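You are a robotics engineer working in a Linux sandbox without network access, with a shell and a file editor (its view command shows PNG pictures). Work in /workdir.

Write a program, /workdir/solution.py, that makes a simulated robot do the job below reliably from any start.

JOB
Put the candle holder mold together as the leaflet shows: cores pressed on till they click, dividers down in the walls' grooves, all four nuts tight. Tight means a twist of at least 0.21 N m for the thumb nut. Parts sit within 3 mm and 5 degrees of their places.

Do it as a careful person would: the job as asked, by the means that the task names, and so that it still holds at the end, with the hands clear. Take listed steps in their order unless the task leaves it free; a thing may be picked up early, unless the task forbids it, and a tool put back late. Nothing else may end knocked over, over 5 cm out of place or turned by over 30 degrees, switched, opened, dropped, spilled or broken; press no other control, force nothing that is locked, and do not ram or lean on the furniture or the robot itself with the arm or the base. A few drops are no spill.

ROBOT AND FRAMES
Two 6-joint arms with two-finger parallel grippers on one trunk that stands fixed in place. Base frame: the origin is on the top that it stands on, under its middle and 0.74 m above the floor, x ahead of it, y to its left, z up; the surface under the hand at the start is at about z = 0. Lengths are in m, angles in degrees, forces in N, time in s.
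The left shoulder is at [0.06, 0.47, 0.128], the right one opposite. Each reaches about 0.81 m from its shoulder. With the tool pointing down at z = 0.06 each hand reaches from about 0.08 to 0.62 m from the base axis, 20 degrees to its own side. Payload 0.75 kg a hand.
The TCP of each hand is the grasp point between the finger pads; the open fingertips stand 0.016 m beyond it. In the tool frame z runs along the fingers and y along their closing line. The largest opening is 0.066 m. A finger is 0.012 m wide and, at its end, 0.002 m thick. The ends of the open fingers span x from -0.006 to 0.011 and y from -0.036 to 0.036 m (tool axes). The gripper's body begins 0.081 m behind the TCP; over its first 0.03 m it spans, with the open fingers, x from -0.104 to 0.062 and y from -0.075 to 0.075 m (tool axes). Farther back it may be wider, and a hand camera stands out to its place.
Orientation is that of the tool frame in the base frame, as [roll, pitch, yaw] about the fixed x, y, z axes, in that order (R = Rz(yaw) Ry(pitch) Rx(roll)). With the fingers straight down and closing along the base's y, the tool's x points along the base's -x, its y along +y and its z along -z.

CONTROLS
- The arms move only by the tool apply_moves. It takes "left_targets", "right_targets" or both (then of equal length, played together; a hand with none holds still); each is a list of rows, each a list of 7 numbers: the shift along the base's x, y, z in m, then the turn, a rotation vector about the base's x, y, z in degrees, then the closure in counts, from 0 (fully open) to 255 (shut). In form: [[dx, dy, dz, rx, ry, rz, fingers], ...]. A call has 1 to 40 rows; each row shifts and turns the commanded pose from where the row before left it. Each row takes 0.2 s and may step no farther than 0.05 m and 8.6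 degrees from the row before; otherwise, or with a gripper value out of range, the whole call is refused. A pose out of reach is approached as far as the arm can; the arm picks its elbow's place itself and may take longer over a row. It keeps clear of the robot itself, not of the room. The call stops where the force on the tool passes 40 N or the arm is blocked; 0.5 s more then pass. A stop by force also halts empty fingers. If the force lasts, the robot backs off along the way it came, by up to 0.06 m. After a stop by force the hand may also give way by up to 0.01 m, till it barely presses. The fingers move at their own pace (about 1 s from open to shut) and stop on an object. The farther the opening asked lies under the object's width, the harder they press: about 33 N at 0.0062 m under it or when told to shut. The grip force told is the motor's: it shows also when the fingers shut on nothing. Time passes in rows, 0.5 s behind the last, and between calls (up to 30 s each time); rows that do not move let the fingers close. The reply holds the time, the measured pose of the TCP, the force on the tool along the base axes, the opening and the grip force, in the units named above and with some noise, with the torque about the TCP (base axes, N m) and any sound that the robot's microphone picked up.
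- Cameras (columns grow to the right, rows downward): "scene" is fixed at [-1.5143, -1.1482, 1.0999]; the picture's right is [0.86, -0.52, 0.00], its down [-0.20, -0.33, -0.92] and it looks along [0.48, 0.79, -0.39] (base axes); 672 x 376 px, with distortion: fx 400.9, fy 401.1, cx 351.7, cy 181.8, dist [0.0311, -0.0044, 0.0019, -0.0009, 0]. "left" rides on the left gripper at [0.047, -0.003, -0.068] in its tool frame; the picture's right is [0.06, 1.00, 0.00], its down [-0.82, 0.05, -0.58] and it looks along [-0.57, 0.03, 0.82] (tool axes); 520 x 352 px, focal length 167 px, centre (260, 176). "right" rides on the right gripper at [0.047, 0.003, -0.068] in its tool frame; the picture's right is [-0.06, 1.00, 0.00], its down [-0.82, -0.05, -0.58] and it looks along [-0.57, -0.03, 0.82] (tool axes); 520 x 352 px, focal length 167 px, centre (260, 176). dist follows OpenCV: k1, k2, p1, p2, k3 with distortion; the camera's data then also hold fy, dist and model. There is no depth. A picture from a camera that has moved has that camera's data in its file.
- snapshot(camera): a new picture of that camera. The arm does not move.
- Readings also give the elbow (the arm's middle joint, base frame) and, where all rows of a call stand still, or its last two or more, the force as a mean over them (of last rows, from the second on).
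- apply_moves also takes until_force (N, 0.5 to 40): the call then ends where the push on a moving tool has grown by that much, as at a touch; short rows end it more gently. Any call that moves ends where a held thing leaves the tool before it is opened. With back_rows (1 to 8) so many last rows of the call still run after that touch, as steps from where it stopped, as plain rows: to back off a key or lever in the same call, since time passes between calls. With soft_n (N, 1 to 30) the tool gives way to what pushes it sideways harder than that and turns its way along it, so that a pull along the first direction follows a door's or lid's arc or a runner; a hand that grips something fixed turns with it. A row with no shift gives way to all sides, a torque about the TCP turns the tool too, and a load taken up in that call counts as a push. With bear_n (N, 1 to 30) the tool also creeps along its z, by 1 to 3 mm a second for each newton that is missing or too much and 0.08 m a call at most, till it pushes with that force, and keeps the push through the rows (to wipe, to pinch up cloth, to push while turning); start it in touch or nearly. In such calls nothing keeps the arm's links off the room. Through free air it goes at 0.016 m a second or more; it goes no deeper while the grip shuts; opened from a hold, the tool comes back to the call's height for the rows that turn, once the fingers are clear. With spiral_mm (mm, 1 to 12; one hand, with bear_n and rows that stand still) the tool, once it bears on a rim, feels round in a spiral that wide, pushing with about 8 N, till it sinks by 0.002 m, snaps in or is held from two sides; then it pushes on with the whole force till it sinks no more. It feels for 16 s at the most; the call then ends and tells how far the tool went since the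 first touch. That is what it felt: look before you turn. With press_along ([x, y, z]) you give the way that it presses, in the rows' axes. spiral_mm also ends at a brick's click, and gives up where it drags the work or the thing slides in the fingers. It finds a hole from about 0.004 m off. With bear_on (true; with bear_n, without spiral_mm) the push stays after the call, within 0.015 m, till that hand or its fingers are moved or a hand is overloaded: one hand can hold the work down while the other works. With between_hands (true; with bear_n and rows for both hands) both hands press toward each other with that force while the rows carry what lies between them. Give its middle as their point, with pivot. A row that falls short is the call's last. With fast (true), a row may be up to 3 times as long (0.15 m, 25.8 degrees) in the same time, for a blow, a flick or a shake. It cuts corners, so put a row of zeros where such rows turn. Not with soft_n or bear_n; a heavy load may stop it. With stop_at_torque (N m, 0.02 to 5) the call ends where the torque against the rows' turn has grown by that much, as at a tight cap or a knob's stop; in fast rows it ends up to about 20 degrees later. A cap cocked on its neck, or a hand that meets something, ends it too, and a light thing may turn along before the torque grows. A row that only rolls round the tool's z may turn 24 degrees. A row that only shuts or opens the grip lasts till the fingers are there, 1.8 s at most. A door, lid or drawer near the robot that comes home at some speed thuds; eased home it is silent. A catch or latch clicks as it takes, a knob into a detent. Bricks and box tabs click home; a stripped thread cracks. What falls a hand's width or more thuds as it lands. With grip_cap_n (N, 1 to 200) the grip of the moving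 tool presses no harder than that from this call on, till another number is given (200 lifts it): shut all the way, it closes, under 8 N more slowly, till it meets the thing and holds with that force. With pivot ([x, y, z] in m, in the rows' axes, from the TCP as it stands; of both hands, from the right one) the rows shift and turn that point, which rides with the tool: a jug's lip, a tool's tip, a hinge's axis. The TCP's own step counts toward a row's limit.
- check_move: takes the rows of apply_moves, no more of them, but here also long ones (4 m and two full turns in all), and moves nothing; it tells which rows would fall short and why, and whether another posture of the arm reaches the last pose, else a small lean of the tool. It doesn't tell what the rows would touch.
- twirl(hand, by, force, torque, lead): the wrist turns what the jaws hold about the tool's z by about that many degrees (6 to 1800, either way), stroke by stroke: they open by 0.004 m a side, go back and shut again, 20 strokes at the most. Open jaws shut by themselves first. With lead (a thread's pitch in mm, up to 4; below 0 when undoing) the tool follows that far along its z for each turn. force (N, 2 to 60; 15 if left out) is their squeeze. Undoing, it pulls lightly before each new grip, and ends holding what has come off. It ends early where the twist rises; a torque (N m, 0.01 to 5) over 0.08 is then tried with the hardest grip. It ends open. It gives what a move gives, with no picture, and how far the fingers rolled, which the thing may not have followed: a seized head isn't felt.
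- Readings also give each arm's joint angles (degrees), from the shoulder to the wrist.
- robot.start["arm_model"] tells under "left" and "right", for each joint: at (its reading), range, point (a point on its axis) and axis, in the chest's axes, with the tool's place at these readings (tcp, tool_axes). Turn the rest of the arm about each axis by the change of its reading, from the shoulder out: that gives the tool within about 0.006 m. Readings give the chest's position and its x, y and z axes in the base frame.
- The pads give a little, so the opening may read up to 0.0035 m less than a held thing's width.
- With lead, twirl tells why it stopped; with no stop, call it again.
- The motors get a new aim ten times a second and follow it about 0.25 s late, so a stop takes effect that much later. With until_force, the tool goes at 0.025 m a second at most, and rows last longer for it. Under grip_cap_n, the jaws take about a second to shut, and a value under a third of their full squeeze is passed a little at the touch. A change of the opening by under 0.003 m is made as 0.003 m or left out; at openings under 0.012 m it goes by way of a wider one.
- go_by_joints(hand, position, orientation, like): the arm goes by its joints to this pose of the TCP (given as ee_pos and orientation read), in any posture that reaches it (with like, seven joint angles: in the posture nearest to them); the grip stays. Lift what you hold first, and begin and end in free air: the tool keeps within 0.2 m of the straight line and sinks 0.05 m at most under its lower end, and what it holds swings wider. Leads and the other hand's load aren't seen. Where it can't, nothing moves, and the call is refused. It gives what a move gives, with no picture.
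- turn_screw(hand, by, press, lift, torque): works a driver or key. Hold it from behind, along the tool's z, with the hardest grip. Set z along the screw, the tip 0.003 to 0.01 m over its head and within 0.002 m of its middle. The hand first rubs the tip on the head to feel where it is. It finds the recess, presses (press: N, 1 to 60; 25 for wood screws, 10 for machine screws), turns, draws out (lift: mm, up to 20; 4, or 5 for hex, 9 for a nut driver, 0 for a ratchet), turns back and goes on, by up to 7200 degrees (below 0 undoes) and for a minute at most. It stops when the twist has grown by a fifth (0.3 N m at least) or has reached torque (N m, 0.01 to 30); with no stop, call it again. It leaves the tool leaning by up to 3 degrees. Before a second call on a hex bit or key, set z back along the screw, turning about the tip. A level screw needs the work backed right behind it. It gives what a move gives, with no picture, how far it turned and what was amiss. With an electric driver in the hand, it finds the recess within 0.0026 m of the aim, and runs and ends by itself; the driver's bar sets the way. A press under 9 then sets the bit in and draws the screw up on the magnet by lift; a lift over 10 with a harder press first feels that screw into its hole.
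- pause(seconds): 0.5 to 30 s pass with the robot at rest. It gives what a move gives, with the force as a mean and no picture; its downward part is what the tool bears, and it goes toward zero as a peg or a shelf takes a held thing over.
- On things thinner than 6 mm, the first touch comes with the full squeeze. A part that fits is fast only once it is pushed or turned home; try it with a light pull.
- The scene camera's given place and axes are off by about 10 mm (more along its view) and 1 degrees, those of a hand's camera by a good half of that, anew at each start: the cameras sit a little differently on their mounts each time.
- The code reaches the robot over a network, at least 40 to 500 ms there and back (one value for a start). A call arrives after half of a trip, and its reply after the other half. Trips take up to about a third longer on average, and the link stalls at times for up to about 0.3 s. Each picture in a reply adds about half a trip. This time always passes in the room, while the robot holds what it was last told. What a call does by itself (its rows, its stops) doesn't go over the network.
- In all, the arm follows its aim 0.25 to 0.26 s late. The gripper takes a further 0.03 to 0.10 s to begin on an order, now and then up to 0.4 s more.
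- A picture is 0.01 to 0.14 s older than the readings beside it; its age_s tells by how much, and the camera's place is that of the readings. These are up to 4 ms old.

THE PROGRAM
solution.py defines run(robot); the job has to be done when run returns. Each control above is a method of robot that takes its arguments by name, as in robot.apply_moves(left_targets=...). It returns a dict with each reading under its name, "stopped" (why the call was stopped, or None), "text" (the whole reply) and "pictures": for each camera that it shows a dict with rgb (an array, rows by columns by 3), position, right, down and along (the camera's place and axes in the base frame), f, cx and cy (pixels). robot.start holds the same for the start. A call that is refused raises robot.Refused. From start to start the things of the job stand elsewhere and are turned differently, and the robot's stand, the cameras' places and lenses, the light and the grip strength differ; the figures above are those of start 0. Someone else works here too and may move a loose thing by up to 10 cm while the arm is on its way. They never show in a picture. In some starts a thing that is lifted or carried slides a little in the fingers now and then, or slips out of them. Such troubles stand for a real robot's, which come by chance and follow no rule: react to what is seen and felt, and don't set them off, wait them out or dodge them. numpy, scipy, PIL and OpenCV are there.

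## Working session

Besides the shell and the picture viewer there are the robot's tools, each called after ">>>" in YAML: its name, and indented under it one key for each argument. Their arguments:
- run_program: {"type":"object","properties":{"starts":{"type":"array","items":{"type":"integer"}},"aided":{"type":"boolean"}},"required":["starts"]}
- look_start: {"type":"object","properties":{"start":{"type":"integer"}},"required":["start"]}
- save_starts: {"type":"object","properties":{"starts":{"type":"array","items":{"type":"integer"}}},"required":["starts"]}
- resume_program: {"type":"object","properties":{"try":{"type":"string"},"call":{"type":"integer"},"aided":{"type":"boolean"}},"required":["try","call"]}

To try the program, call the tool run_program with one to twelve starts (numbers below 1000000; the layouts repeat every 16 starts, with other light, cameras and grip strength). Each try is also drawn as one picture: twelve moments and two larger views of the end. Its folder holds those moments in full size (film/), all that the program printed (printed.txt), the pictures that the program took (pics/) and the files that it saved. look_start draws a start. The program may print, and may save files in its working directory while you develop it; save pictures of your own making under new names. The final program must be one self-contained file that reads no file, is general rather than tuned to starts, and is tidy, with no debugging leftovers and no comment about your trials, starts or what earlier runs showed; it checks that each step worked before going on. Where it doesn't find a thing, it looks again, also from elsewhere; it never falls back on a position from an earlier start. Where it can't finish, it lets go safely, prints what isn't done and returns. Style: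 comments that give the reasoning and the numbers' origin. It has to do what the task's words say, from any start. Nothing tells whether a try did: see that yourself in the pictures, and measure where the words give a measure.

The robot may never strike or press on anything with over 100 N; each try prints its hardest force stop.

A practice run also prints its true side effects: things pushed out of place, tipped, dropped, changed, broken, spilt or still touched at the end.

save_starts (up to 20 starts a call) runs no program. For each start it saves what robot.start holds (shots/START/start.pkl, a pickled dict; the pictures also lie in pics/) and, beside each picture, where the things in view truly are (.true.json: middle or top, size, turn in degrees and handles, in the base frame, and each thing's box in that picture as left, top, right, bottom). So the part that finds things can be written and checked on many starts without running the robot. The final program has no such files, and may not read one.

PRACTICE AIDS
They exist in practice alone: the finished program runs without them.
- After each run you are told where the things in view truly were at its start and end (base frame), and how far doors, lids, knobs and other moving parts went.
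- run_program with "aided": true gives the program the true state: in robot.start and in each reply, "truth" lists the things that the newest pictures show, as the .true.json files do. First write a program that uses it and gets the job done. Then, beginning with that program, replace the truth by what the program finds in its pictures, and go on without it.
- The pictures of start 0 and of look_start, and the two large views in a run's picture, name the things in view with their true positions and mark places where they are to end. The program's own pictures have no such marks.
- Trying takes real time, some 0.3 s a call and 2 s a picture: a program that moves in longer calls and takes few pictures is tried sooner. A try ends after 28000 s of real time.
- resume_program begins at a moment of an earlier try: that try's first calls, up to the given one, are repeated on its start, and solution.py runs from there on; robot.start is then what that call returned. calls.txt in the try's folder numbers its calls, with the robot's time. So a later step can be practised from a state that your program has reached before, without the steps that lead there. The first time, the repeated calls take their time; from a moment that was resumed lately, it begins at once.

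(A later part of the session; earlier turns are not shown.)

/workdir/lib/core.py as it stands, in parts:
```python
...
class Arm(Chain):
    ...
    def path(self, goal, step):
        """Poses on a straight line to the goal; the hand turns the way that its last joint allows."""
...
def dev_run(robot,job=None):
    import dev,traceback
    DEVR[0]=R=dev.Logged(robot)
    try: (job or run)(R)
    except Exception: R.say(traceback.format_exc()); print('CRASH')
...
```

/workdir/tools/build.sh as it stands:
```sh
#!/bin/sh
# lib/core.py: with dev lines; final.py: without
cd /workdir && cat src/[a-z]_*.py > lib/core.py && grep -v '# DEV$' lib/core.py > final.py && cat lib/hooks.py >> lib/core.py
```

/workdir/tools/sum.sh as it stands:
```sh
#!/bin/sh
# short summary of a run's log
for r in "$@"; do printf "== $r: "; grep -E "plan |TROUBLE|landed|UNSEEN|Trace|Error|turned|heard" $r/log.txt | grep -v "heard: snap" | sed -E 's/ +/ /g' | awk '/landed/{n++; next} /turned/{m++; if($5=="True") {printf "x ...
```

```bash
cd /workdir && sh tools/build.sh && cat > solution.py <<'EOF'
import sys; sys.path.insert(0,'/workdir/lib')
import core
def run(robot): core.dev_run(robot)
EOF
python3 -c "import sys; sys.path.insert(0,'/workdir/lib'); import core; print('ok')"
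```

```text
ok
```

>>> run_program:
  starts: [0,42,44,49,34,35,38,43,53,55,56,57]
  aided: true

```text
start 0: the program ran to its end; ended at 1471 s after 735 calls; force stops 0; side effects: none; picture: runs/020_start0/film.png
truly, at the start (base frame, m): mold base plate middle [0.207, -0.013, 0.038], turned 108.0 degrees; grooved mold wall middle [0.295, 0.182, 0.02], turned -177.0 degrees; grooved mold wall middle [0.304, 0.31, 0.02], turned -5.0 degrees; mold divider middle [0.271, -0.255, 0.026], turned -90.0 degrees; mold divider middle [0.307, -0.255, 0.026], turned -90.0 degrees; mold divider middle [0.343, -0.255, 0.026], turned -90.0 degrees; mold divider middle [0.379, -0.255, 0.026], turned -90.0 degrees; round mold core middle [0.41, -0.001, 0.009], turned -30.0 degrees; round mold core middle [0.44, -0.092, 0.009], turned -66.0 degrees; round mold core middle [0.451, -0.343, 0.009], turned 169.0 degrees; thumb nut middle [0.422, -0.172, 0.007], turned -160.0 degrees; thumb nut middle [0.55, -0.283, 0.007], turned 177.0 degrees; thumb nut middle [0.487, -0.197, 0.007], turned 72.0 degrees; thumb nut middle [0.363, -0.325, 0.007], turned 110.0 degrees; poured mosaic piece middle [0.366, 0.456, 0.008], turned -75.0 degrees; poured mosaic piece middle [0.463, 0.456, 0.008], turned -140.0 degrees
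truly, at the end (base frame, m): mold base plate middle [0.2, -0.017, 0.038], turned 105.0 degrees; grooved mold wall middle [0.242, -0.006, 0.037], turned 105.0 degrees; grooved mold wall middle [0.159, -0.029, 0.037], turned -75.0 degrees; mold divider middle [0.174, 0.084, 0.037], turned 15.0 degrees; mold divider middle [0.19, 0.016, 0.037], turned -165.0 degrees; mold divider middle [0.209, -0.051, 0.037], turned -165.0 degrees; mold divider middle [0.227, -0.117, 0.037], turned -165.0 degrees; round mold core middle [0.182, 0.05, 0.026], turned 80.0 degrees; round mold core middle [0.218, -0.083, 0.026], turned -22.0 degrees; thumb nut middle [0.192, -0.148, 0.064], turned -116.0 degrees; thumb nut middle [0.209, 0.114, 0.064], turned -137.0 degrees; thumb nut middle [0.127, 0.092, 0.064], turned 145.0 degrees; thumb nut middle [0.274, -0.125, 0.064], turned 129.0 degrees; poured mosaic piece middle [0.26, 0.454, 0.008], turned -120.0 degrees; poured mosaic piece middle [0.366, 0.456, 0.008], turned -75.0 degrees; poured mosaic piece middle [0.26, 0.555, 0.008], turned -20.0 degrees
The mold is together, and all four nuts are tight.

start 42: the program ran to its end; ended at 1574 s after 752 calls; force stops 0; side effects: none; picture: runs/020_start42/film.png
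truly, at the start (base frame, m): mold base plate middle [0.306, 0.067, 0.038], turned -85.0 degrees; grooved mold wall middle [0.35, 0.276, 0.02], turned -176.0 degrees; grooved mold wall middle [0.314, 0.349, 0.02], turned -170.0 degrees; mold divider middle [0.221, -0.205, 0.026], turned -90.0 degrees; mold divider middle [0.257, -0.205, 0.026], turned -90.0 degrees; mold divider middle [0.293, -0.205, 0.026], turned -90.0 degrees; mold divider middle [0.329, -0.205, 0.026], turned -90.0 degrees; round mold core middle [0.425, 0.168, 0.009], turned -99.0 degrees; round mold core middle [0.426, -0.128, 0.009], turned -151.0 degrees; round mold core middle [0.44, -0.335, 0.009], turned -104.0 degrees; thumb nut middle [0.327, -0.123, 0.007], turned -122.0 degrees; thumb nut middle [0.45, -0.222, 0.007], turned -74.0 degrees; thumb nut middle [0.431, 0.079, 0.007], turned 165.0 degrees; thumb nut middle [0.377, -0.311, 0.007], turned 177.0 degrees; large mixing cup middle [0.62, -0.36, 0.054], turned -86.0 degrees; large mixing cup middle [0.57, -0.44, 0.054], turned 131.0 degrees
truly, at the end (base frame, m): mold base plate middle [0.292, 0.067, 0.038], turned -84.0 degrees; grooved mold wall middle [0.249, 0.062, 0.037], turned -84.0 degrees; grooved mold wall middle [0.334, 0.072, 0.037], turned 96.0 degrees; mold divider middle [0.295, 0.032, 0.037], turned 6.0 degrees; mold divider middle [0.289, 0.101, 0.037], turned 6.0 degrees; mold divider middle [0.282, 0.17, 0.037], turned 6.0 degrees; mold divider middle [0.304, -0.035, 0.037], turned -174.0 degrees; round mold core middle [0.299, -0.002, 0.026], turned 149.0 degrees; round mold core middle [0.284, 0.135, 0.026], turned -72.0 degrees; thumb nut middle [0.348, -0.052, 0.064], turned -121.0 degrees; thumb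 nut middle [0.32, 0.195, 0.064], turned -172.0 degrees; thumb nut middle [0.236, 0.185, 0.064], turned -153.0 degrees; thumb nut middle [0.263, -0.061, 0.064], turned -135.0 degrees; poured mosaic piece middle [0.21, 0.504, 0.008], turned -120.0 degrees; poured mosaic piece middle [0.316, 0.506, 0.008], turned -75.0 degrees; poured mosaic piece middle [0.21, 0.605, 0.008], turned -20.0 degrees
The mold is together, and all four nuts are tight.

start 44: the program ran to its end; ended at 1669 s after 775 calls; force stops 0; side effects: none; picture: runs/020_start44/film.png
truly, at the start (base frame, m): mold base plate middle [0.28, 0.026, 0.038], turned -90.0 degrees; grooved mold wall middle [0.267, 0.247, 0.02], turned 168.0 degrees; grooved mold wall middle [0.345, 0.398, 0.02], turned -175.0 degrees; mold divider middle [0.221, -0.205, 0.026], turned -90.0 degrees; mold divider middle [0.257, -0.205, 0.026], turned -90.0 degrees; mold divider middle [0.293, -0.205, 0.026], turned -90.0 degrees; mold divider middle [0.329, -0.205, 0.026], turned -90.0 degrees; round mold core middle [0.387, 0.156, 0.009], turned -87.0 degrees; round mold core middle [0.406, -0.129, 0.009], turned -30.0 degrees; round mold core middle [0.391, -0.053, 0.009], turned 69.0 degrees; thumb nut middle [0.165, 0.017, 0.007], turned 116.0 degrees; thumb nut middle [0.406, -0.202, 0.007], turned -109.0 degrees; thumb nut middle [0.178, -0.327, 0.007], turned -112.0 degrees; thumb nut middle [0.299, -0.314, 0.007], turned 23.0 degrees; poured mosaic piece middle [0.413, 0.506, 0.008], turned -140.0 degrees; poured mosaic piece middle [0.316, 0.506, 0.008], turned -75.0 degrees
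truly, at the end (base frame, m): mold base plate middle [0.277, 0.026, 0.038], turned -91.0 degrees; grooved mold wall middle [0.234, 0.027, 0.037], turned -91.0 degrees; grooved mold wall middle [0.32, 0.026, 0.037], turned 89.0 degrees; mold divider middle [0.278, -0.077, 0.037], turned 179.0 degrees; mold divider middle [0.277, 0.06, 0.037], turned -1.0 degrees; mold divider middle [0.279, 0.129, 0.037], turned -1.0 degrees; mold divider middle [0.276, -0.008, 0.037], turned 180.0 degrees; round mold core middle [0.277, 0.026, 0.026], turned -20.0 degrees; round mold core middle [0.277, -0.043, 0.026], turned -55.0 degrees; round mold core middle [0.278, 0.095, 0.026], turned 83.0 degrees; thumb nut middle [0.236, 0.15, 0.064], turned 31.0 degrees; thumb nut middle [0.321, 0.15, 0.064], turned -126.0 degrees; thumb nut middle [0.234, -0.098, 0.064], turned -95.0 degrees; thumb nut middle [0.319, -0.098, 0.064], turned 53.0 degrees; poured mosaic piece middle [0.21, 0.504, 0.008], turned -120.0 degrees; poured mosaic piece middle [0.316, 0.506, 0.008], turned -75.0 degrees
The mold is together, and all four nuts are tight.

start 49: the program ran to its end; ended at 1501 s after 728 calls; force stops 0; side effects: none; picture: runs/020_start49/film.png
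truly, at the start (base frame, m): mold base plate middle [0.287, -0.069, 0.038], turned -87.0 degrees; grooved mold wall middle [0.205, 0.147, 0.02], turned -180.0 degrees; grooved mold wall middle [0.387, 0.281, 0.02], turned 174.0 degrees; mold divider middle [0.221, -0.305, 0.026], turned -90.0 degrees; mold divider middle [0.257, -0.305, 0.026], turned -90.0 degrees; mold divider middle [0.293, -0.305, 0.026], turned -90.0 degrees; mold divider middle [0.329, -0.305, 0.026], turned -90.0 degrees; round mold core middle [0.397, 0.072, 0.009], turned 11.0 degrees; round mold core middle [0.41, -0.193, 0.009], turned 99.0 degrees; round mold core middle [0.131, -0.225, 0.009], turned -131.0 degrees; thumb nut middle [0.498, -0.378, 0.007], turned -177.0 degrees; thumb nut middle [0.39, -0.479, 0.007], turned 174.0 degrees; thumb nut middle [0.331, -0.398, 0.007], turned -61.0 degrees; thumb nut middle [0.11, -0.344, 0.007], turned -104.0 degrees; poured mosaic piece middle [0.412, 0.508, 0.008], turned -55.0 degrees; poured mosaic piece middle [0.413, 0.406, 0.008], turned -140.0 degrees
truly, at the end (base frame, m): mold base plate middle [0.28, -0.064, 0.038], turned -84.0 degrees; grooved mold wall middle [0.323, -0.06, 0.037], turned 96.0 degrees; grooved mold wall middle [0.237, -0.069, 0.037], turned -84.0 degrees; mold divider middle [0.289, -0.167, 0.037], turned -174.0 degrees; mold divider middle [0.283, -0.099, 0.037], turned -174.0 degrees; mold divider middle [0.277, -0.03, 0.037], turned -174.0 degrees; mold divider middle [0.271, 0.039, 0.037], turned 6.0 degrees; round mold core middle [0.273, 0.004, 0.026], turned -4.0 degrees; round mold core middle [0.287, -0.133, 0.026], turned 122.0 degrees; round mold core middle [0.28, -0.064, 0.026], turned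 -156.0 degrees; thumb nut middle [0.31, 0.063, 0.064], turned -91.0 degrees; thumb nut middle [0.334, -0.184, 0.064], turned -104.0 degrees; thumb nut middle [0.25, -0.192, 0.064], turned -2.0 degrees; thumb nut middle [0.225, 0.055, 0.064], turned 89.0 degrees; poured mosaic piece middle [0.21, 0.404, 0.008], turned -120.0 degrees; poured mosaic piece middle [0.316, 0.406, 0.008], turned -75.0 degrees
The mold is together, and all four nuts are tight.

start 34: the program ran to its end; ended at 1619 s after 742 calls; force stops 0; side effects: none; picture: runs/020_start34/film.png
truly, at the start (base frame, m): mold base plate middle [0.189, 0.044, 0.038], turned 80.0 degrees; grooved mold wall middle [0.339, 0.265, 0.02], turned 178.0 degrees; grooved mold wall middle [0.435, 0.343, 0.02], turned -1.0 degrees; mold divider middle [0.221, -0.205, 0.026], turned -90.0 degrees; mold divider middle [0.257, -0.205, 0.026], turned -90.0 degrees; mold divider middle [0.293, -0.205, 0.026], turned -90.0 degrees; mold divider middle [0.329, -0.205, 0.026], turned -90.0 degrees; round mold core middle [0.429, 0.422, 0.009], turned -136.0 degrees; round mold core middle [0.354, -0.067, 0.009], turned 105.0 degrees; round mold core middle [0.343, 0.205, 0.009], turned 74.0 degrees; thumb nut middle [0.42, 0.024, 0.007], turned 124.0 degrees; thumb nut middle [0.2, -0.283, 0.007], turned 71.0 degrees; thumb nut middle [0.444, -0.367, 0.007], turned 90.0 degrees; large mixing cup middle [0.57, -0.44, 0.054], turned 131.0 degrees; leaflet middle [0.576, -0.004, 0.133], turned -90.0 degrees; large mixing cup middle [0.62, -0.36, 0.054], turned -86.0 degrees
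truly, at the end (base frame, m): mold base plate middle [0.185, 0.042, 0.038], turned 81.0 degrees; grooved mold wall middle [0.228, 0.035, 0.037], turned 81.0 degrees; grooved mold wall middle [0.143, 0.049, 0.037], turned -99.0 degrees; mold divider middle [0.168, -0.06, 0.037], turned 171.0 degrees; mold divider middle [0.201, 0.144, 0.037], turned -9.0 degrees; mold divider middle [0.192, 0.075, 0.037], turned -9.0 degrees; mold divider middle [0.179, 0.008, 0.037], turned 170.0 degrees; round mold core middle [0.197, 0.11, 0.026], turned -67.0 degrees; round mold core middle [0.185, 0.042, 0.026], turned 79.0 degrees; thumb nut middle [0.164, 0.171, 0.064], turned 168.0 degrees; thumb nut middle [0.207, -0.087, 0.064], turned 69.0 degrees; thumb nut middle [0.248, 0.157, 0.064], turned 179.0 degrees; poured mosaic piece middle [0.21, 0.504, 0.008], turned -120.0 degrees; poured mosaic piece middle [0.316, 0.506, 0.008], turned -75.0 degrees; poured mosaic piece middle [0.21, 0.605, 0.008], turned -20.0 degrees; poured mosaic piece middle [0.317, 0.607, 0.008], turned -50.0 degrees
The mold is together, and all four nuts are tight.

start 35: the program ran to its end; ended at 1621 s after 684 calls; force stops 0; side effects: none; picture: runs/020_start35/film.png
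truly, at the start (base frame, m): mold base plate middle [0.257, -0.045, 0.038], turned 99.0 degrees; grooved mold wall middle [0.323, 0.15, 0.02], turned 177.0 degrees; grooved mold wall middle [0.233, 0.314, 0.02], turned -149.0 degrees; mold divider middle [0.271, -0.255, 0.026], turned -90.0 degrees; mold divider middle [0.307, -0.255, 0.026], turned -90.0 degrees; mold divider middle [0.343, -0.255, 0.026], turned -90.0 degrees; mold divider middle [0.379, -0.255, 0.026], turned -90.0 degrees; round mold core middle [0.418, -0.04, 0.009], turned 60.0 degrees; round mold core middle [0.441, -0.269, 0.009], turned 36.0 degrees; round mold core middle [0.404, -0.116, 0.009], turned 13.0 degrees; thumb nut middle [0.517, -0.316, 0.007], turned 111.0 degrees; thumb nut middle [0.261, -0.458, 0.007], turned -155.0 degrees; thumb nut middle [0.445, -0.346, 0.007], turned 42.0 degrees; thumb nut middle [0.227, -0.329, 0.007], turned 136.0 degrees; poured mosaic piece middle [0.366, 0.456, 0.008], turned -75.0 degrees; poured mosaic piece middle [0.463, 0.456, 0.008], turned -140.0 degrees
truly, at the end (base frame, m): mold base plate middle [0.25, -0.042, 0.038], turned 97.0 degrees; grooved mold wall middle [0.293, -0.036, 0.037], turned 97.0 degrees; grooved mold wall middle [0.208, -0.046, 0.037], turned -83.0 degrees; mold divider middle [0.263, -0.144, 0.037], turned -173.0 degrees; mold divider middle [0.253, -0.076, 0.037], turned -173.0 degrees; mold divider middle [0.245, -0.007, 0.037], turned -173.0 degrees; mold divider middle [0.239, 0.061, 0.037], turned 7.0 degrees; round mold core middle [0.242, 0.027, 0.026], turned 118.0 degrees; round mold core middle [0.259, -0.11, 0.026], turned 153.0 degrees; thumb nut middle [0.277, 0.086, 0.064], turned -174.0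 degrees; thumb nut middle [0.223, -0.17, 0.064], turned -84.0 degrees; thumb nut middle [0.193, 0.076, 0.064], turned -129.0 degrees; thumb nut middle [0.308, -0.16, 0.064], turned 174.0 degrees; poured mosaic piece middle [0.26, 0.454, 0.008], turned -120.0 degrees; poured mosaic piece middle [0.366, 0.456, 0.008], turned -75.0 degrees; poured mosaic piece middle [0.26, 0.555, 0.008], turned -20.0 degrees
The mold is together, and all four nuts are tight.

start 38: the program ran to its end; ended at 1623 s after 817 calls; force stops 0; side effects: none; picture: runs/020_start38/film.png
truly, at the start (base frame, m): mold base plate middle [0.321, 0.018, 0.038], turned -83.0 degrees; grooved mold wall middle [0.394, 0.21, 0.02], turned -177.0 degrees; grooved mold wall middle [0.388, 0.304, 0.02], turned 8.0 degrees; mold divider middle [0.271, -0.255, 0.026], turned -90.0 degrees; mold divider middle [0.307, -0.255, 0.026], turned -90.0 degrees; mold divider middle [0.343, -0.255, 0.026], turned -90.0 degrees; mold divider middle [0.379, -0.255, 0.026], turned -90.0 degrees; round mold core middle [0.446, 0.116, 0.009], turned -32.0 degrees; round mold core middle [0.53, -0.33, 0.009], turned 150.0 degrees; round mold core middle [0.463, -0.033, 0.009], turned 114.0 degrees; thumb nut middle [0.093, -0.186, 0.007], turned -155.0 degrees; thumb nut middle [0.443, -0.167, 0.007], turned 114.0 degrees; thumb nut middle [0.198, -0.073, 0.007], turned 87.0 degrees; thumb nut middle [0.269, -0.457, 0.007], turned -40.0 degrees; leaflet middle [0.621, -0.038, 0.133], turned -88.0 degrees; large mixing cup middle [0.62, -0.49, 0.054], turned 131.0 degrees
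truly, at the end (base frame, m): mold base plate middle [0.315, 0.018, 0.038], turned -84.0 degrees; grooved mold wall middle [0.357, 0.022, 0.037], turned 96.0 degrees; grooved mold wall middle [0.272, 0.013, 0.037], turned -84.0 degrees; mold divider middle [0.326, -0.085, 0.037], turned -174.0 degrees; mold divider middle [0.312, 0.052, 0.037], turned 6.0 degrees; mold divider middle [0.304, 0.12, 0.037], turned 6.0 degrees; mold divider middle [0.319, -0.016, 0.037], turned -174.0 degrees; round mold core middle [0.308, 0.086, 0.026], turned -49.0 degrees; round mold core middle [0.322, -0.051, 0.026], turned 167.0 degrees; round mold core middle [0.315, 0.018, 0.026], turned -147.0 degrees; thumb nut middle [0.369, -0.101, 0.064], turned -163.0 degrees; thumb nut middle [0.345, 0.145, 0.064], turned 6.0 degrees; thumb nut middle [0.26, 0.137, 0.064], turned -149.0 degrees; thumb nut middle [0.285, -0.11, 0.064], turned 32.0 degrees; poured mosaic piece middle [0.26, 0.454, 0.008], turned -120.0 degrees; poured mosaic piece middle [0.366, 0.456, 0.008], turned -75.0 degrees
The mold is together, and all four nuts are tight.

start 43: the program ran to its end; ended at 1633 s after 745 calls; force stops 0; side effects: none; picture: runs/020_start43/film.png
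truly, at the start (base frame, m): mold base plate middle [0.31, 0.082, 0.038], turned 96.0 degrees; grooved mold wall middle [0.414, 0.112, 0.02], turned 90.0 degrees; grooved mold wall middle [0.207, 0.287, 0.02], turned -172.0 degrees; mold divider middle [0.221, -0.205, 0.026], turned -90.0 degrees; mold divider middle [0.257, -0.205, 0.026], turned -90.0 degrees; mold divider middle [0.293, -0.205, 0.026], turned -90.0 degrees; mold divider middle [0.329, -0.205, 0.026], turned -90.0 degrees; round mold core middle [0.299, 0.389, 0.009], turned 120.0 degrees; round mold core middle [0.165, -0.006, 0.009], turned 136.0 degrees; round mold core middle [0.368, -0.147, 0.009], turned 1.0 degrees; thumb nut middle [0.064, -0.122, 0.007], turned 139.0 degrees; thumb nut middle [0.454, -0.167, 0.007], turned -131.0 degrees; thumb nut middle [0.335, -0.305, 0.007], turned 114.0 degrees; thumb nut middle [0.164, -0.238, 0.007], turned 172.0 degrees; large mixing cup middle [0.57, -0.44, 0.054], turned 131.0 degrees; large mixing cup middle [0.62, -0.36, 0.054], turned -86.0 degrees
truly, at the end (base frame, m): mold base plate middle [0.301, 0.08, 0.038], turned 94.0 degrees; grooved mold wall middle [0.344, 0.084, 0.037], turned 94.0 degrees; grooved mold wall middle [0.258, 0.078, 0.037], turned -86.0 degrees; mold divider middle [0.309, -0.023, 0.037], turned -176.0 degrees; mold divider middle [0.294, 0.184, 0.037], turned 4.0 degrees; mold divider middle [0.3, 0.116, 0.037], turned 4.0 degrees; mold divider middle [0.304, 0.046, 0.037], turned 4.0 degrees; round mold core middle [0.297, 0.149, 0.026], turned 76.0 degrees; round mold core middle [0.301, 0.08, 0.026], turned 146.0 degrees; round mold core middle [0.306, 0.012, 0.026], turned 64.0 degrees; thumb nut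 middle [0.25, 0.201, 0.064], turned 126.0 degrees; thumb nut middle [0.335, 0.207, 0.064], turned 126.0 degrees; thumb nut middle [0.268, -0.046, 0.064], turned 135.0 degrees; thumb nut middle [0.352, -0.04, 0.064], turned -168.0 degrees; poured mosaic piece middle [0.21, 0.504, 0.008], turned -120.0 degrees; poured mosaic piece middle [0.316, 0.506, 0.008], turned -75.0 degrees
The mold is together, and all four nuts are tight.

start 53: the program ran to its end; ended at 1724 s after 792 calls; force stops 0; side effects: none; picture: runs/020_start53/film.png
truly, at the start (base frame, m): mold base plate middle [0.33, -0.01, 0.038], turned -91.0 degrees; grooved mold wall middle [0.358, 0.218, 0.02], turned -177.0 degrees; grooved mold wall middle [0.413, 0.314, 0.02], turned -174.0 degrees; mold divider middle [0.271, -0.255, 0.026], turned -90.0 degrees; mold divider middle [0.307, -0.255, 0.026], turned -90.0 degrees; mold divider middle [0.343, -0.255, 0.026], turned -90.0 degrees; mold divider middle [0.379, -0.255, 0.026], turned -90.0 degrees; round mold core middle [0.469, 0.078, 0.009], turned 5.0 degrees; round mold core middle [0.476, 0.012, 0.009], turned -31.0 degrees; round mold core middle [0.484, 0.154, 0.009], turned -160.0 degrees; thumb nut middle [0.33, -0.365, 0.007], turned -37.0 degrees; thumb nut middle [0.47, -0.227, 0.007], turned -17.0 degrees; thumb nut middle [0.418, -0.395, 0.007], turned 80.0 degrees; thumb nut middle [0.185, -0.058, 0.007], turned 51.0 degrees; large mixing cup middle [0.62, -0.49, 0.054], turned 131.0 degrees; large mixing cup middle [0.67, -0.41, 0.054], turned -86.0 degrees
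truly, at the end (base frame, m): mold base plate middle [0.325, -0.008, 0.038], turned -91.0 degrees; grooved mold wall middle [0.368, -0.008, 0.037], turned 89.0 degrees; grooved mold wall middle [0.282, -0.007, 0.037], turned -91.0 degrees; mold divider middle [0.325, -0.043, 0.037], turned 179.0 degrees; mold divider middle [0.325, 0.095, 0.037], turned -1.0 degrees; mold divider middle [0.325, 0.027, 0.037], turned -1.0 degrees; mold divider middle [0.324, -0.112, 0.037], turned 179.0 degrees; round mold core middle [0.326, 0.061, 0.026], turned 121.0 degrees; round mold core middle [0.324, -0.077, 0.026], turned -103.0 degrees; round mold core middle [0.325, -0.008, 0.026], turned 70.0 degrees; thumb nut middle [0.281, -0.132, 0.064], turned 2.0 degrees; thumb nut middle [0.369, 0.115, 0.064], turned -25.0 degrees; thumb nut middle [0.284, 0.116, 0.064], turned -126.0 degrees; thumb nut middle [0.366, -0.133, 0.064], turned 27.0 degrees; poured mosaic piece middle [0.26, 0.454, 0.008], turned -120.0 degrees; poured mosaic piece middle [0.366, 0.456, 0.008], turned -75.0 degrees
The mold is together, and all four nuts are tight.

start 55: the program ran to its end; ended at 1863 s after 776 calls; force stops 0; side effects: none; picture: runs/020_start55/film.png
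truly, at the start (base frame, m): mold base plate middle [0.364, -0.036, 0.038], turned -99.0 degrees; grooved mold wall middle [0.231, 0.154, 0.02], turned -2.0 degrees; grooved mold wall middle [0.525, 0.297, 0.02], turned -169.0 degrees; mold divider middle [0.271, -0.255, 0.026], turned -90.0 degrees; mold divider middle [0.307, -0.255, 0.026], turned -90.0 degrees; mold divider middle [0.343, -0.255, 0.026], turned -90.0 degrees; mold divider middle [0.379, -0.255, 0.026], turned -90.0 degrees; round mold core middle [0.214, -0.099, 0.009], turned -179.0 degrees; round mold core middle [0.498, 0.21, 0.009], turned -63.0 degrees; round mold core middle [0.106, -0.089, 0.009], turned 163.0 degrees; thumb nut middle [0.493, 0.094, 0.007], turned 158.0 degrees; thumb nut middle [0.486, -0.219, 0.007], turned 45.0 degrees; thumb nut middle [0.166, -0.365, 0.007], turned 138.0 degrees; thumb nut middle [0.357, -0.386, 0.007], turned 121.0 degrees; poured mosaic piece middle [0.366, 0.456, 0.008], turned -75.0 degrees; poured mosaic piece middle [0.463, 0.456, 0.008], turned -140.0 degrees
truly, at the end (base frame, m): mold base plate middle [0.356, -0.038, 0.038], turned -101.0 degrees; grooved mold wall middle [0.314, -0.029, 0.037], turned -101.0 degrees; grooved mold wall middle [0.398, -0.046, 0.037], turned 79.0 degrees; mold divider middle [0.337, -0.139, 0.037], turned 169.0 degrees; mold divider middle [0.377, 0.063, 0.037], turned -11.0 degrees; mold divider middle [0.364, -0.004, 0.037], turned 169.0 degrees; mold divider middle [0.35, -0.071, 0.037], turned 169.0 degrees; round mold core middle [0.356, -0.038, 0.026], turned 162.0 degrees; round mold core middle [0.369, 0.03, 0.026], turned 12.0 degrees; round mold core middle [0.342, -0.105, 0.026], turned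 137.0 degrees; thumb nut middle [0.338, 0.092, 0.064], turned -166.0 degrees; thumb nut middle [0.422, 0.076, 0.064], turned 98.0 degrees; thumb nut middle [0.29, -0.151, 0.064], turned 159.0 degrees; thumb nut middle [0.373, -0.168, 0.064], turned 140.0 degrees; poured mosaic piece middle [0.26, 0.454, 0.008], turned -120.0 degrees; poured mosaic piece middle [0.366, 0.456, 0.008], turned -75.0 degrees
The mold is together, and all four nuts are tight.

start 56: the program ran to its end; ended at 1672 s after 714 calls; force stops 0; side effects: none; picture: runs/020_start56/film.png
truly, at the start (base frame, m): mold base plate middle [0.19, 0.069, 0.038], turned -90.0 degrees; grooved mold wall middle [0.458, 0.238, 0.02], turned 0.0 degrees; grooved mold wall middle [0.251, 0.317, 0.02], turned -166.0 degrees; mold divider middle [0.221, -0.205, 0.026], turned -90.0 degrees; mold divider middle [0.257, -0.205, 0.026], turned -90.0 degrees; mold divider middle [0.293, -0.205, 0.026], turned -90.0 degrees; mold divider middle [0.329, -0.205, 0.026], turned -90.0 degrees; round mold core middle [0.376, -0.015, 0.009], turned -74.0 degrees; round mold core middle [0.145, -0.174, 0.009], turned 143.0 degrees; round mold core middle [0.378, 0.052, 0.009], turned -79.0 degrees; thumb nut middle [0.36, -0.116, 0.007], turned 68.0 degrees; thumb nut middle [0.384, -0.253, 0.007], turned -163.0 degrees; thumb nut middle [0.325, -0.296, 0.007], turned 44.0 degrees; thumb nut middle [0.401, -0.171, 0.007], turned -120.0 degrees; leaflet middle [0.569, -0.021, 0.133], turned -94.0 degrees; large mixing cup middle [0.57, -0.44, 0.054], turned 131.0 degrees
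truly, at the end (base frame, m): mold base plate middle [0.182, 0.062, 0.038], turned -93.0 degrees; grooved mold wall middle [0.139, 0.064, 0.037], turned -93.0 degrees; grooved mold wall middle [0.224, 0.06, 0.037], turned 87.0 degrees; mold divider middle [0.178, -0.041, 0.037], turned 178.0 degrees; mold divider middle [0.186, 0.166, 0.037], turned -2.0 degrees; mold divider middle [0.183, 0.096, 0.037], turned -2.0 degrees; mold divider middle [0.181, 0.028, 0.037], turned 178.0 degrees; round mold core middle [0.185, 0.131, 0.026], turned -109.0 degrees; thumb nut middle [0.218, -0.064, 0.064], turned 92.0 degrees; thumb nut middle [0.23, 0.184, 0.064], turned -75.0 degrees; thumb nut middle [0.133, -0.06, 0.064], turned 68.0 degrees; thumb nut middle [0.145, 0.188, 0.064], turned 41.0 degrees; poured mosaic piece middle [0.21, 0.504, 0.008], turned -120.0 degrees; poured mosaic piece middle [0.316, 0.506, 0.008], turned -75.0 degrees; poured mosaic piece middle [0.21, 0.605, 0.008], turned -20.0 degrees; poured mosaic piece middle [0.413, 0.506, 0.008], turned -140.0 degrees
The mold is together, and all four nuts are tight.

start 57: the program ran to its end; ended at 1619 s after 743 calls; force stops 0; side effects: none; picture: runs/020_start57/film.png
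truly, at the start (base frame, m): mold base plate middle [0.319, -0.002, 0.038], turned -84.0 degrees; grooved mold wall middle [0.287, 0.289, 0.02], turned -180.0 degrees; grooved mold wall middle [0.369, 0.391, 0.02], turned 178.0 degrees; mold divider middle [0.221, -0.205, 0.026], turned -90.0 degrees; mold divider middle [0.257, -0.205, 0.026], turned -90.0 degrees; mold divider middle [0.293, -0.205, 0.026], turned -90.0 degrees; mold divider middle [0.329, -0.205, 0.026], turned -90.0 degrees; round mold core middle [0.433, 0.225, 0.009], turned -140.0 degrees; round mold core middle [0.393, -0.219, 0.009], turned 148.0 degrees; round mold core middle [0.442, -0.104, 0.009], turned 46.0 degrees; thumb nut middle [0.292, -0.351, 0.007], turned 90.0 degrees; thumb nut middle [0.1, -0.076, 0.007], turned 176.0 degrees; thumb nut middle [0.147, -0.304, 0.007], turned 68.0 degrees; thumb nut middle [0.4, -0.309, 0.007], turned -26.0 degrees; poured mosaic piece middle [0.413, 0.506, 0.008], turned -140.0 degrees; poured mosaic piece middle [0.316, 0.506, 0.008], turned -75.0 degrees
truly, at the end (base frame, m): mold base plate middle [0.313, -0.004, 0.038], turned -85.0 degrees; grooved mold wall middle [0.356, -0.001, 0.037], turned 95.0 degrees; grooved mold wall middle [0.27, -0.008, 0.037], turned -85.0 degrees; mold divider middle [0.316, -0.039, 0.037], turned -175.0 degrees; mold divider middle [0.306, 0.098, 0.037], turned 5.0 degrees; mold divider middle [0.311, 0.03, 0.037], turned 5.0 degrees; mold divider middle [0.322, -0.108, 0.037], turned -176.0 degrees; round mold core middle [0.308, 0.064, 0.026], turned -64.0 degrees; round mold core middle [0.319, -0.073, 0.026], turned 74.0 degrees; round mold core middle [0.313, -0.004, 0.026], turned -83.0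 degrees; thumb nut middle [0.365, -0.125, 0.064], turned 149.0 degrees; thumb nut middle [0.261, 0.116, 0.064], turned 135.0 degrees; thumb nut middle [0.281, -0.131, 0.064], turned 82.0 degrees; thumb nut middle [0.346, 0.123, 0.064], turned -58.0 degrees; poured mosaic piece middle [0.21, 0.504, 0.008], turned -120.0 degrees; poured mosaic piece middle [0.316, 0.506, 0.008], turned -75.0 degrees
The mold is together, and all four nuts are tight.
```

```bash
cd /workdir && sh tools/sum.sh runs/020_start* | cut -c1-330; grep -h "twists" runs/020_start*/log.txt | sed -E 's/.*twists //' | head -120 | tr '\n' ' ' | fold -w 220; ls runs/020_start0 | grep -v jpg
```

```text
== runs/020_start0: cR:x1 cR:x1 cR:x2 wL:x1 wL:x1 dR:x2 dR:x12 dR:x1 dR:x1 nR:x1 s7 nR:x1 s8 nR:x1 s7 nR: x1 s7
== runs/020_start34: cR:x2 cL:x1 cL:x2 wL:x1 wL:x1 dR:x1 dR:x2 dR(relay):dL:x1 dR(relay):dL:x1 nR:
   [299] TROUBLE the right arm stopped: stopped in row 6 (right hand): the held thing left the tool; the commanded pose is  nR:x1 s7 nR:x1 s7 nL:x1 s7 nR: x2 s7
== runs/020_start35: cR:x1 cR:x1 cR:x2 wL:x1 wL:x1 dR:x1 dR:x1 dR:x1 dR:x1 nR:x1 s7 nR:x2 s7 nR:x2 s7 nR: x5 s7
== runs/020_start38: cL:x16 
   [139] TROUBLE the core does not go into its place cL:x2 cR:x1 cR:x1 wL:x1 wL:x1 dR:x1 dR:x1 dR:x1 dR(relay):dL:x1 nR:x1 s7 nR:x1 s7 nL:x1 s7 nR(relay):nL: x1 s7
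== runs/020_start42: cL:x1 cR:x1 cR:x1 wL:x1 wL:x1 dR:x1 dR:x1 dR(relay):dL:x1 dR(relay):dL:x1 nR:x2 s7 nR:x1 s7 nL:x2 s7 nR(relay):nL:x1 s6 
   [688] TROUBLE the left arm stopped: stopped in row 40 (left hand): the held thing left the tool; the commanded pose is n  x0 s1
== runs/020_start43: cL:x1 cL:x1 cR:x1 wL:x1 wL:x1 dR:x1 dR:x3 dR(relay):dL:x2 dR(relay):dL:x1 nR:x1 s7 nR:x2 s7 nL:x1 s7 nR(relay):nL: x1 s7
== runs/020_start44: cR:x1 cL:x2 cR:x1 wL:x1 wL:x1 dR:x1 dR:x2 dR:x1 dR(relay):dL:x1 nR:
   [281] TROUBLE the right arm stopped: stopped in row 10 (right hand): the held thing left the tool; the commanded pose is nR:x1 s8 nR:x1 s8 nL:x1 s7 nR: x8 s7
== runs/020_start49: cR:x1 cR:x2 cL:x1 wL:x1 wL:x1 dR:x1 dR:x1 dR:x1 dR:x1 nR:x2 s7 nR:x2 s7 nR:x1 s7 nR:
   [563] TROUBLE the nut is not where it was nR:x1 s7 
   [668] TROUBLE the mold is not where it was  x0 s1
== runs/020_start53: cL:x1 cL:x2 cL:x1 wL:x1 wL:x2 dR:x2 dR:x1 dR:x1 dR(relay):dL:x1 nR:x1 s8 nR:x1 s8 nR:x4 s7 nR:
   [628] TROUBLE the nut is not where it was nR: x8 s7
== runs/020_start55: cR:x1 cR:x1 cL:x1 wL:x1 wL:x1 dR:x3 dR:x1 dR:
   [220] TROUBLE the right arm stopped: stopped in row 10 (right hand): the held thing left the tool; the commanded pose is dR:x1 dR(handover):dL:x1 nR:x1 s8 nR:x2 s8 nL:x1 s7 nR: x2 s7
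== runs/020_start56: cR:x1 cL:x1 cR:x2 wL:x1 wL:x1 dR:x1 dR:x1 dR(relay):
   [218] TROUBLE the right arm stopped: stopped in row 20 (right hand): the held thing left the tool; the commanded pose is dL:x1 dR(relay):dL:x1 nR:x1 s7 nR:x1 s8 nR:x1 s7 nR: x1 s7
== runs/020_start57: cR:x1 cR:x1 cL:x1 wL:x1 wL:x1 dR:x1 dR:x2 dR:x2 dR(relay):dL:x1 nR:x3 s7 nR:x9 s8 nL:x1 s7 nR: x1 s7
[0.0, 0.23, 0.38, 0.51, 0.46] [0.0, 0.51, 0.33, 0.34, 0.53] [0.0, 0.19, 0.32, 0.31, 0.34] [0.0, 0.38, 0.54, 0.51, 0.31] [0.0, 0.18, 0.34, 0.29, 0.37] [0.0, 0.49, 0.62, 0.46, 0.28] [0.0, 0.29, 0.37, 0.29, 0.51] [0.0, 0.56
, 0.48, 0.3, 0.38] [0.0, 0.28, 0.39, 0.35, 0.44] [0.0, 0.51, 0.65, 0.46, 0.31] [0.0, 0.27, 0.43, 0.56, 0.5] [0.0, 0.47, 0.35, 0.45, 0.58] [0.0, 0.24, 0.37, 0.56, 0.58] [0.0, 0.55, 0.37, 0.35, 0.61] [0.0, 0.32, 0.32, 0.56
, 0.58] [0.0, 0.53, 0.4, 0.31, 0.68] [0.0, 0.26, 0.32, 0.52, 0.34] [0.0, 0.3, 0.46, 0.59, 0.41] [0.0, 0.28, 0.48, 0.67, 0.47] [0.0, 0.36, 0.24, 0.6, 0.47] [0.0, 0.29, 0.45, 0.64, 0.49] [0.0, 0.41, 0.26, 0.59, 0.54] [0.0,
 0.27, 0.47, 0.44, 0.29] [0.0, 0.21, 0.59, 0.62, 0.2] [0.0, 0.28, 0.43, 0.39, 0.34] [0.0, 0.28, 0.25, 0.4, 0.29] [0.0, 0.18, 0.32, 0.44, 0.43] [0.0, 0.39, 0.21, 0.25, 0.4] [0.0, 0.19, 0.35, 0.47, 0.42] [0.0, 0.36, 0.22, 
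0.38, 0.45] [0.0, 0.24, 0.27, 0.38, 0.56] [0.0, 0.45, 0.27, 0.11, 0.46] [0.0, 0.28, 0.48, 0.35, 0.21] [0.0, 0.18, 0.42, 0.37, 0.25] [0.0, 0.21, 0.35, 0.5, 0.38] [0.0, 0.33, 0.2, 0.44, 0.38] [0.0, 0.21, 0.25, 0.22, 0.43] 
[0.0, 0.45, 0.37, 0.22, 0.29] [0.0, 0.28, 0.23, 0.35, 0.5] [0.0, 0.44, 0.33, 0.17, 0.53] [0.0, 0.21, 0.36, 0.24, 0.29] [0.0, 0.39, 0.47, 0.35, 0.21] [0.0, 0.24, 0.33, 0.16, 0.42] [0.0, 0.44, 0.42, 0.17, 0.32] [0.0, 0.24,
 0.36, 0.51, 0.44] [0.0, 0.33, 0.19, 0.41, 0.47] [0.0, 0.23, 0.19, 0.3, 0.49] [0.0, 0.53, 0.39, 0.26, 0.33] [0.0, 0.18, 0.28, 0.44, 0.3] [0.0, 0.3, 0.15, 0.41, 0.33] [0.0, 0.32, 0.47, 0.34, 0.28] [0.0, 0.23, 0.32, 0.42, 
0.25] [0.0, 0.26, 0.36, 0.53, 0.37] [0.0, 0.27, 0.2, 0.46, 0.36] [0.0, 0.28, 0.36, 0.22, 0.35] [0.0, 0.47, 0.41, 0.33, 0.18] [0.0, 0.24, 0.36, 0.55, 0.43] [0.0, 0.37, 0.26, 0.35, 0.48] [0.0, 0.11, 0.36, 0.5, 0.54] [0.0, 
0.45, 0.31, 0.31, 0.5] [0.0, 0.31, 0.42, 0.6, 0.41] [0.0, 0.31, 0.14, 0.55, 0.41] [0.0, 0.25, 0.31, 0.48, 0.47] [0.0, 0.46, 0.32, 0.29, 0.54] [0.0, 0.29, 0.49, 0.48, 0.34] [0.0, 0.29, 0.26, 0.5, 0.37] [0.0, 0.23, 0.48, 0
.42, 0.24] [0.0, 0.08, 0.52, 0.43, 0.19] [0.0, 0.27, 0.24, 0.19, 0.47] [0.0, 0.51, 0.36, 0.21, 0.36] [0.0, 0.19, 0.27, 0.44, 0.55] [0.0, 0.5, 0.28, 0.17, 0.5] [0.0, 0.31, 0.28, 0.25, 0.47] [0.0, 0.55, 0.4, 0.26, 0.32] [0
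.0, 0.26, 0.46, 0.45, 0.32] [0.0, 0.26, 0.3, 0.44, 0.13] [0.0, 0.26, 0.43, 0.39, 0.26] [0.0, 0.27, 0.32, 0.4, 0.3] [0.0, 0.18, 0.25, 0.49, 0.48] [0.0, 0.42, 0.3, 0.14, 0.52] [0.0, 0.25, 0.29, 0.41, 0.59] [0.0, 0.54, 0.47
, 0.26, 0.32] [0.0, 0.22, 0.32, 0.51, 0.66] [0.0, 0.61, 0.33, 0.39, 0.3] [0.0, 0.39, 0.25, 0.48, 0.61] [0.0, 0.59, 0.41, 0.22, 0.56] [0.0, 0.25, 0.47, 0.32, 0.4] [0.0, 0.51, 0.59, 0.51, 0.45] [0.0, 0.32, 0.44, 0.43, 0.32
] [0.0, 0.23, 0.35, 0.43, 0.27] [0.0, 0.26, 0.27, 0.32, 0.46] [0.0, 0.51, 0.34, 0.21, 0.35] [0.0, 0.27, 0.41, 0.25, 0.21] [0.0, 0.35, 0.4, 0.34, 0.25] [0.0, 0.27, 0.2, 0.34, 0.47] [0.0, 0.46, 0.31, 0.23, 0.4] calls.txt
film
film.png
log.pkl
log.txt
pics
printed.txt
shots.pkl
solution.py
```

View /workdir/runs/020_start0/film.png

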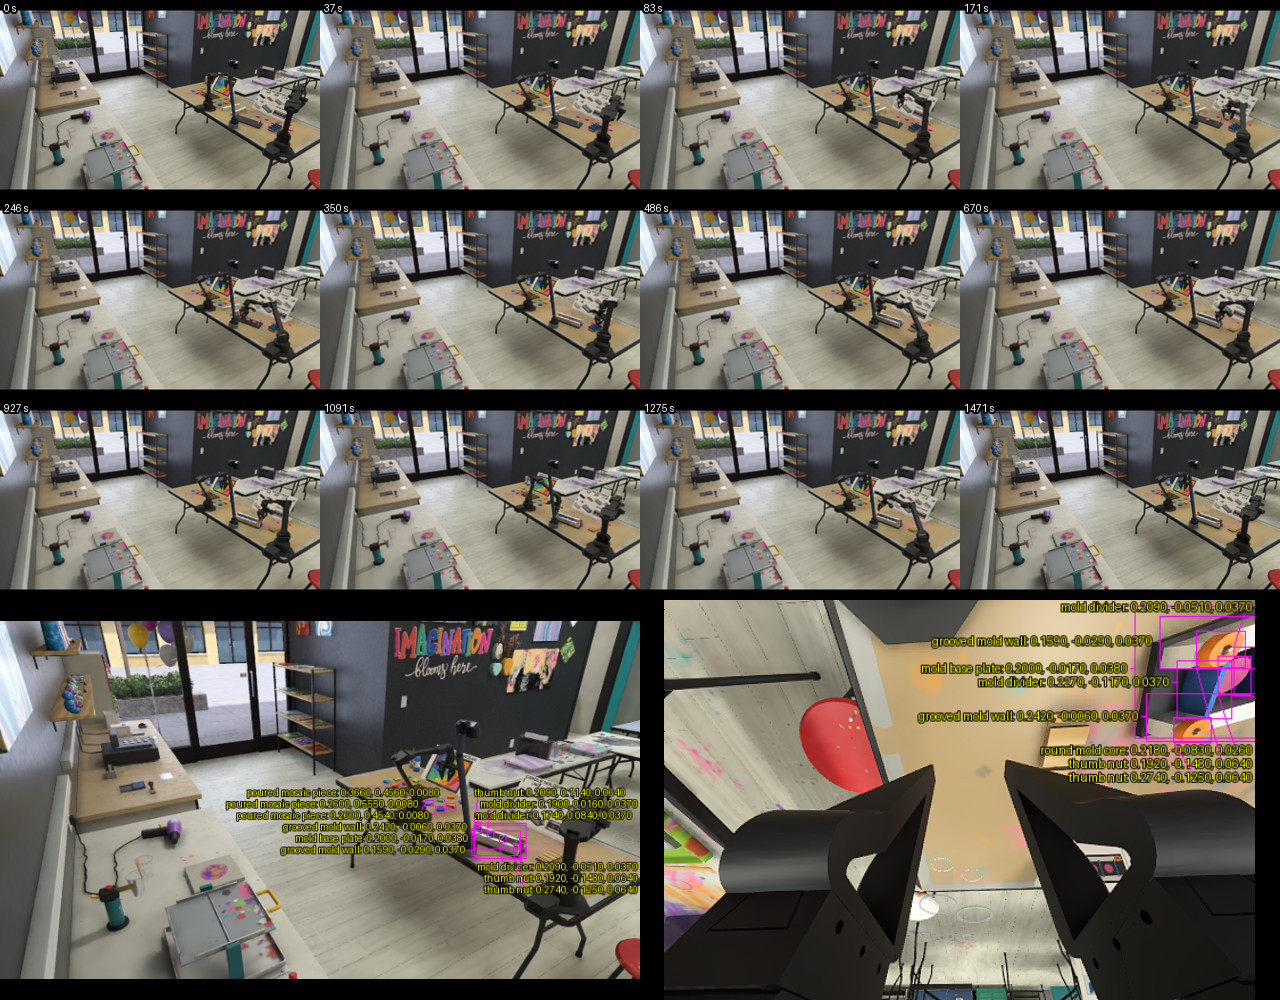

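```bash
cd /workdir && sed -E 's/ +/ /g' runs/020_start38/log.txt | awk -F'[][]' '$2>=38 && $2<=75' | cut -c1-170 | grep -v "inhand\|locate" | head -50; echo; sed -E 's/ +/ /g' runs/020_start38/log.txt | awk -F'[][]' '$2>75 && $2<=200' | grep -E "landed|seen|plan|press|TROUBLE|spot|down" | cut -c1-120 | head -60
```

```text
[50] loose [('wall', [386.0, 307.0, 0.0]), ('wall', [394.0, 214.0, 0.0]), ('core', [447.0, 120.0, 0.0]), ('core', [535.0, -326.0, 0.0]), ('core', [465.0, -28.0, 0.0]), ('
[50] loose [('wall', [386.0, 307.0, 0.0]), ('wall', [393.0, 213.0, 0.0]), ('core', [533.0, -326.0, 0.0]), ('core', [446.0, 119.0, 0.0]), ('core', [464.0, -29.0, 0.0]), ('
[50] plan core left direct 1.8 from [445.83 119.47] to [69. 0.] lean 0
[55] at left tcp [445.23 119.19 21.14] err [ 1.39 -1.46 -1.28] F [-1.2 0.7 -0.4] op 58.1 t 134.3
[56] again left tcp [447.22 117.27 19.93] err [-0.6 0.46 -0.08] F [-0.1 0.9 -0.5] op 58.1 t 135.7
[57] shut left tcp [446.92 117.07 20.12] err [-0.3 0.65 -0.27] F [-1. -0.2 0. ] op 38.6 t 137.4
[59] est-truth (rel plate) [ 0.07 -0.66 1.21] tilt 0 plate [0.321, 0.018, 0.038] -83.0
[61] est-truth (rel plate) [-0.97 -0.33 1.37] tilt 0 plate [0.321, 0.018, 0.038] -83.0
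[62] landed core 0 aim [0. 0.] at [3.91 0.36] -1.2
[63] est-truth (rel plate) [-1.51 1.29 -1.15] tilt 13 plate [0.321, 0.018, 0.038] -83.0
[63] seen [2.91 0.04] -2.1
[66] est-truth (rel plate) [-1.47 0.68 -1.82] tilt 22 plate [0.321, 0.018, 0.038] -83.0
[67] landed core 1 aim [-0.87 -0.01] at [2.14 0.65] -1.2
[68] est-truth (rel plate) [-1.66 1.16 -2.35] tilt 26 plate [0.321, 0.018, 0.038] -83.0
[68] seen [2.18 0.77] -1.4
[71] est-truth (rel plate) [-1.01 1.49 -2.41] tilt 28 plate [0.321, 0.018, 0.038] -83.0
[72] landed core 2 aim [-1.18 -0.16] at [2.03 0.01] -2.2
[73] est-truth (rel plate) [-1.29 0.64 -2.32] tilt 27 plate [0.321, 0.018, 0.038] -83.0
[73] seen [ 2.21 -0.02] -2.4

[77] landed core 3 aim [-1.34 -0.14] at [2.46 0.05] -2.3
[78] seen [ 2.72 -0.03] -2.5
[82] landed core 4 aim [-1.93 -0.13] at [ 2.2 -0.04] -2.3
[83] seen [ 2.56 -0.18] -2.2
[87] landed core 5 aim [-0.74 -0.1 ] at [1.17 0.21] -1.3
[88] seen [1.33 0.34] -0.9
[92] landed core 6 aim [-1.7 -1.13] at [ 1.74 -1.88] -1.2
[93] seen [ 1.72 -1.99] -1.5
[97] landed core 7 aim [-1.75 0.95] at [2.51 0.01] -1.9
[98] seen [2.43 0.04] -2.1
[102] landed core 8 aim [-0.53 0.02] at [ 2. -0.64] -3.3
[103] seen [ 2.26 -0.82] -2.5
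[107] landed core 9 aim [-2.8 0.07] at [0.2 1.1] -0.3
[108] seen [0.7 1.14] -0.4
[112] landed core 10 aim [-1.07 1.25] at [2.65 1.21] -2.1
[113] seen [2.73 1.03] -2.8
[117] landed core 11 aim [-1.09 -1.24] at [ 2.81 -1.66] -2.2
[118] seen [ 2.94 -1.57] -2.4
[122] landed core 12 aim [-2.85 -0.47] at [ 0.58 -1.2 ] -0.8
[123] seen [ 0.51 -1.14] -0.6
[127] landed core 13 aim [-2.37 1.31] at [1.16 0.9 ] -0.7
[128] seen [0.85 0.72] -0.3
[132] landed core 14 aim [-0.13 -0.18] at [ 2.27 -0.76] -1.4
[133] seen [ 2.17 -0.85] -1.4
[137] landed core 15 aim [-1.86 -1.4 ] at [ 0.61 -1.99] -0.7
[138] seen [ 1.11 -2.21] -0.8
[139] TROUBLE the core does not go into its place
[143] down left tcp [192.18 60.59 24.24] err [-0.42 -0.04 -3.75] F [-0.7 1.9 4.8] op 38.2 t 264.4
[174] plan core left direct 1.7 from [191.25 65.59] to [69. 0.] lean 0
[185] landed core 0 aim [0. 0.] at [5.03 0.91] -0.1
[186] seen [3.39 0.99] 0.3
[190] landed core 1 aim [-0.9 -0.3] at [-0.37 0.17] -6.0
[191] seen [-0.33 0.19] -6.0
[192] press 6 (array([-0., 0.]), np.float64(0.001968442792195574)) [-0.6 -0.5 3. ]
[193] press 10 (array([-0., 0.]), np.float64(0.0017687852634331522)) [ 0.5 -0.9 9.4]
[194] press 14 (array([-0., -0.]), np.float64(0.001473287683847406)) [-0.1 -0.3 14.3]
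[195] press 18 (array([-0., -0.]), np.float64(0.0012925262541610277)) [ 0.1 -1.5 17.4]
[196] press 22 (array([-0., 0.]), np.float64(-0.0009891016309270494)) [ 2.1 -4. 19.4]
[200] plan core right direct 2.4 from [ 533.02 -325.98] to [-69. 0.] lean 10
```

```bash
cd /workdir && sed -E 's/ +/ /g' runs/020_start42/log.txt | awk -F'[][]' '$2>=672 && $2<=690' | cut -c1-250; echo; sed -E 's/ +/ /g' runs/020_start49/log.txt | awk -F'[][]' '$2>=655 && $2<=669' | cut -c1-200
```

```text
[672] turned False False False [0.01, 0.05, 0.06] -161 left tcp [333.44 191.56 78.46] F [-0.3 -0.9 -0.5] op 27.5 t 1412.2
[676] locate plate [0.57 1.3 1.1 ] [0.36 0.02 0.34] 131/154 sd [0.08 0.15 0.15] 
[676] nut nut [-0.06 0.52 1.46] [ 0.13 0.02 -180. ] 31/39 sd [0.4 0.16 0.89] 
[676] est-truth (rel plate) [-1.34 0.75 0.26] tilt 0 plate [0.298, 0.063, 0.038] -87.0
[678] gripped left tcp [332.06 191.56 78.17] err [0.19 0.64 0.13] F [ 0.7 -0.7 3.2] op 28.5 t 1423.3
[680] turned False False False [-0.08, -0.09, 0.03] -161 left tcp [331.25 192.06 77.07] F [ 0.7 -0.7 -0.6] op 28.5 t 1438.6
[684] locate plate [0.16 0.41 1.19] [0.55 0.02 0.16] 139/154 sd [0.08 0.14 0.15] 
[684] nut nut [-0.26 0.77 0.41] [ 0.08 0.03 -180. ] 28/38 sd [0.4 0.14 0.89] 
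[684] est-truth (rel plate) [-1.61 -0.15 0.02] tilt 0 plate [0.297, 0.063, 0.038] -86.0
[686] gripped left tcp [330.44 193.06 77.67] err [ 1.28 -0.6 0.57] F [ 0.5 -1.2 -0.2] op 28.2 t 1449.9
[688] < apply_moves stopped in row 40 (left hand): the held thing left the tool; the commanded pose is now the measured one ['stopped in row 40 (left hand): the held thing left the tool; the commanded pose is now the measured one']
[688] TROUBLE the left arm stopped: stopped in row 40 (left hand): the held thing left the tool; the commanded pose is now the measured one

[656] turned False False False [0.1, -0.06, 0.06] -161 left tcp [315.86 58.85 77.35] F [ 0.3 -1.1 -0.1] op 27.7 t 1365.2
[660] locate plate [0.02 0.2 0.5 ] [ 0.39 -0.27 0.25] 123/138 sd [0.08 0.14 0.15] 
[660] nut nut [0.27 0.86 0.2 ] [ 0.03 -0.06 -180. ] 24/38 sd [0.4 0.13 0.9 ] 
[660] est-truth (rel plate) [-1.24 0.32 0.43] tilt 0 plate [0.284, -0.068, 0.038] -87.0
[662] gripped left tcp [315.98 58.14 78.04] err [0.51 0.92 0.27] F [ 0.9 -2.4 0.2] op 28.1 t 1376.4
[664] < apply_moves stopped in row 40 (left hand): the torque grew by the amount asked; the commanded pose is now the measured one ['stopped in row 40 (left hand): the torque grew by the amount asked;
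[664] turned False True False [-0.07, 0.02, -0.01] -151 left tcp [318.5 57.27 78.74] F [0.6 0.4 0.4] op 14.4 t 1392.7
[668] locate plate [ 3.28 1.22 -1.55] [-0.13 -0.04 2.34] 22/126 sd [0.15 0.36 0.48] BAD
[668] locate plate [ 3.55 1.12 -0.84] [-0.08 -0.01 2.49] 24/125 sd [0.16 0.36 0.51] BAD
[668] TROUBLE the mold is not where it was
```

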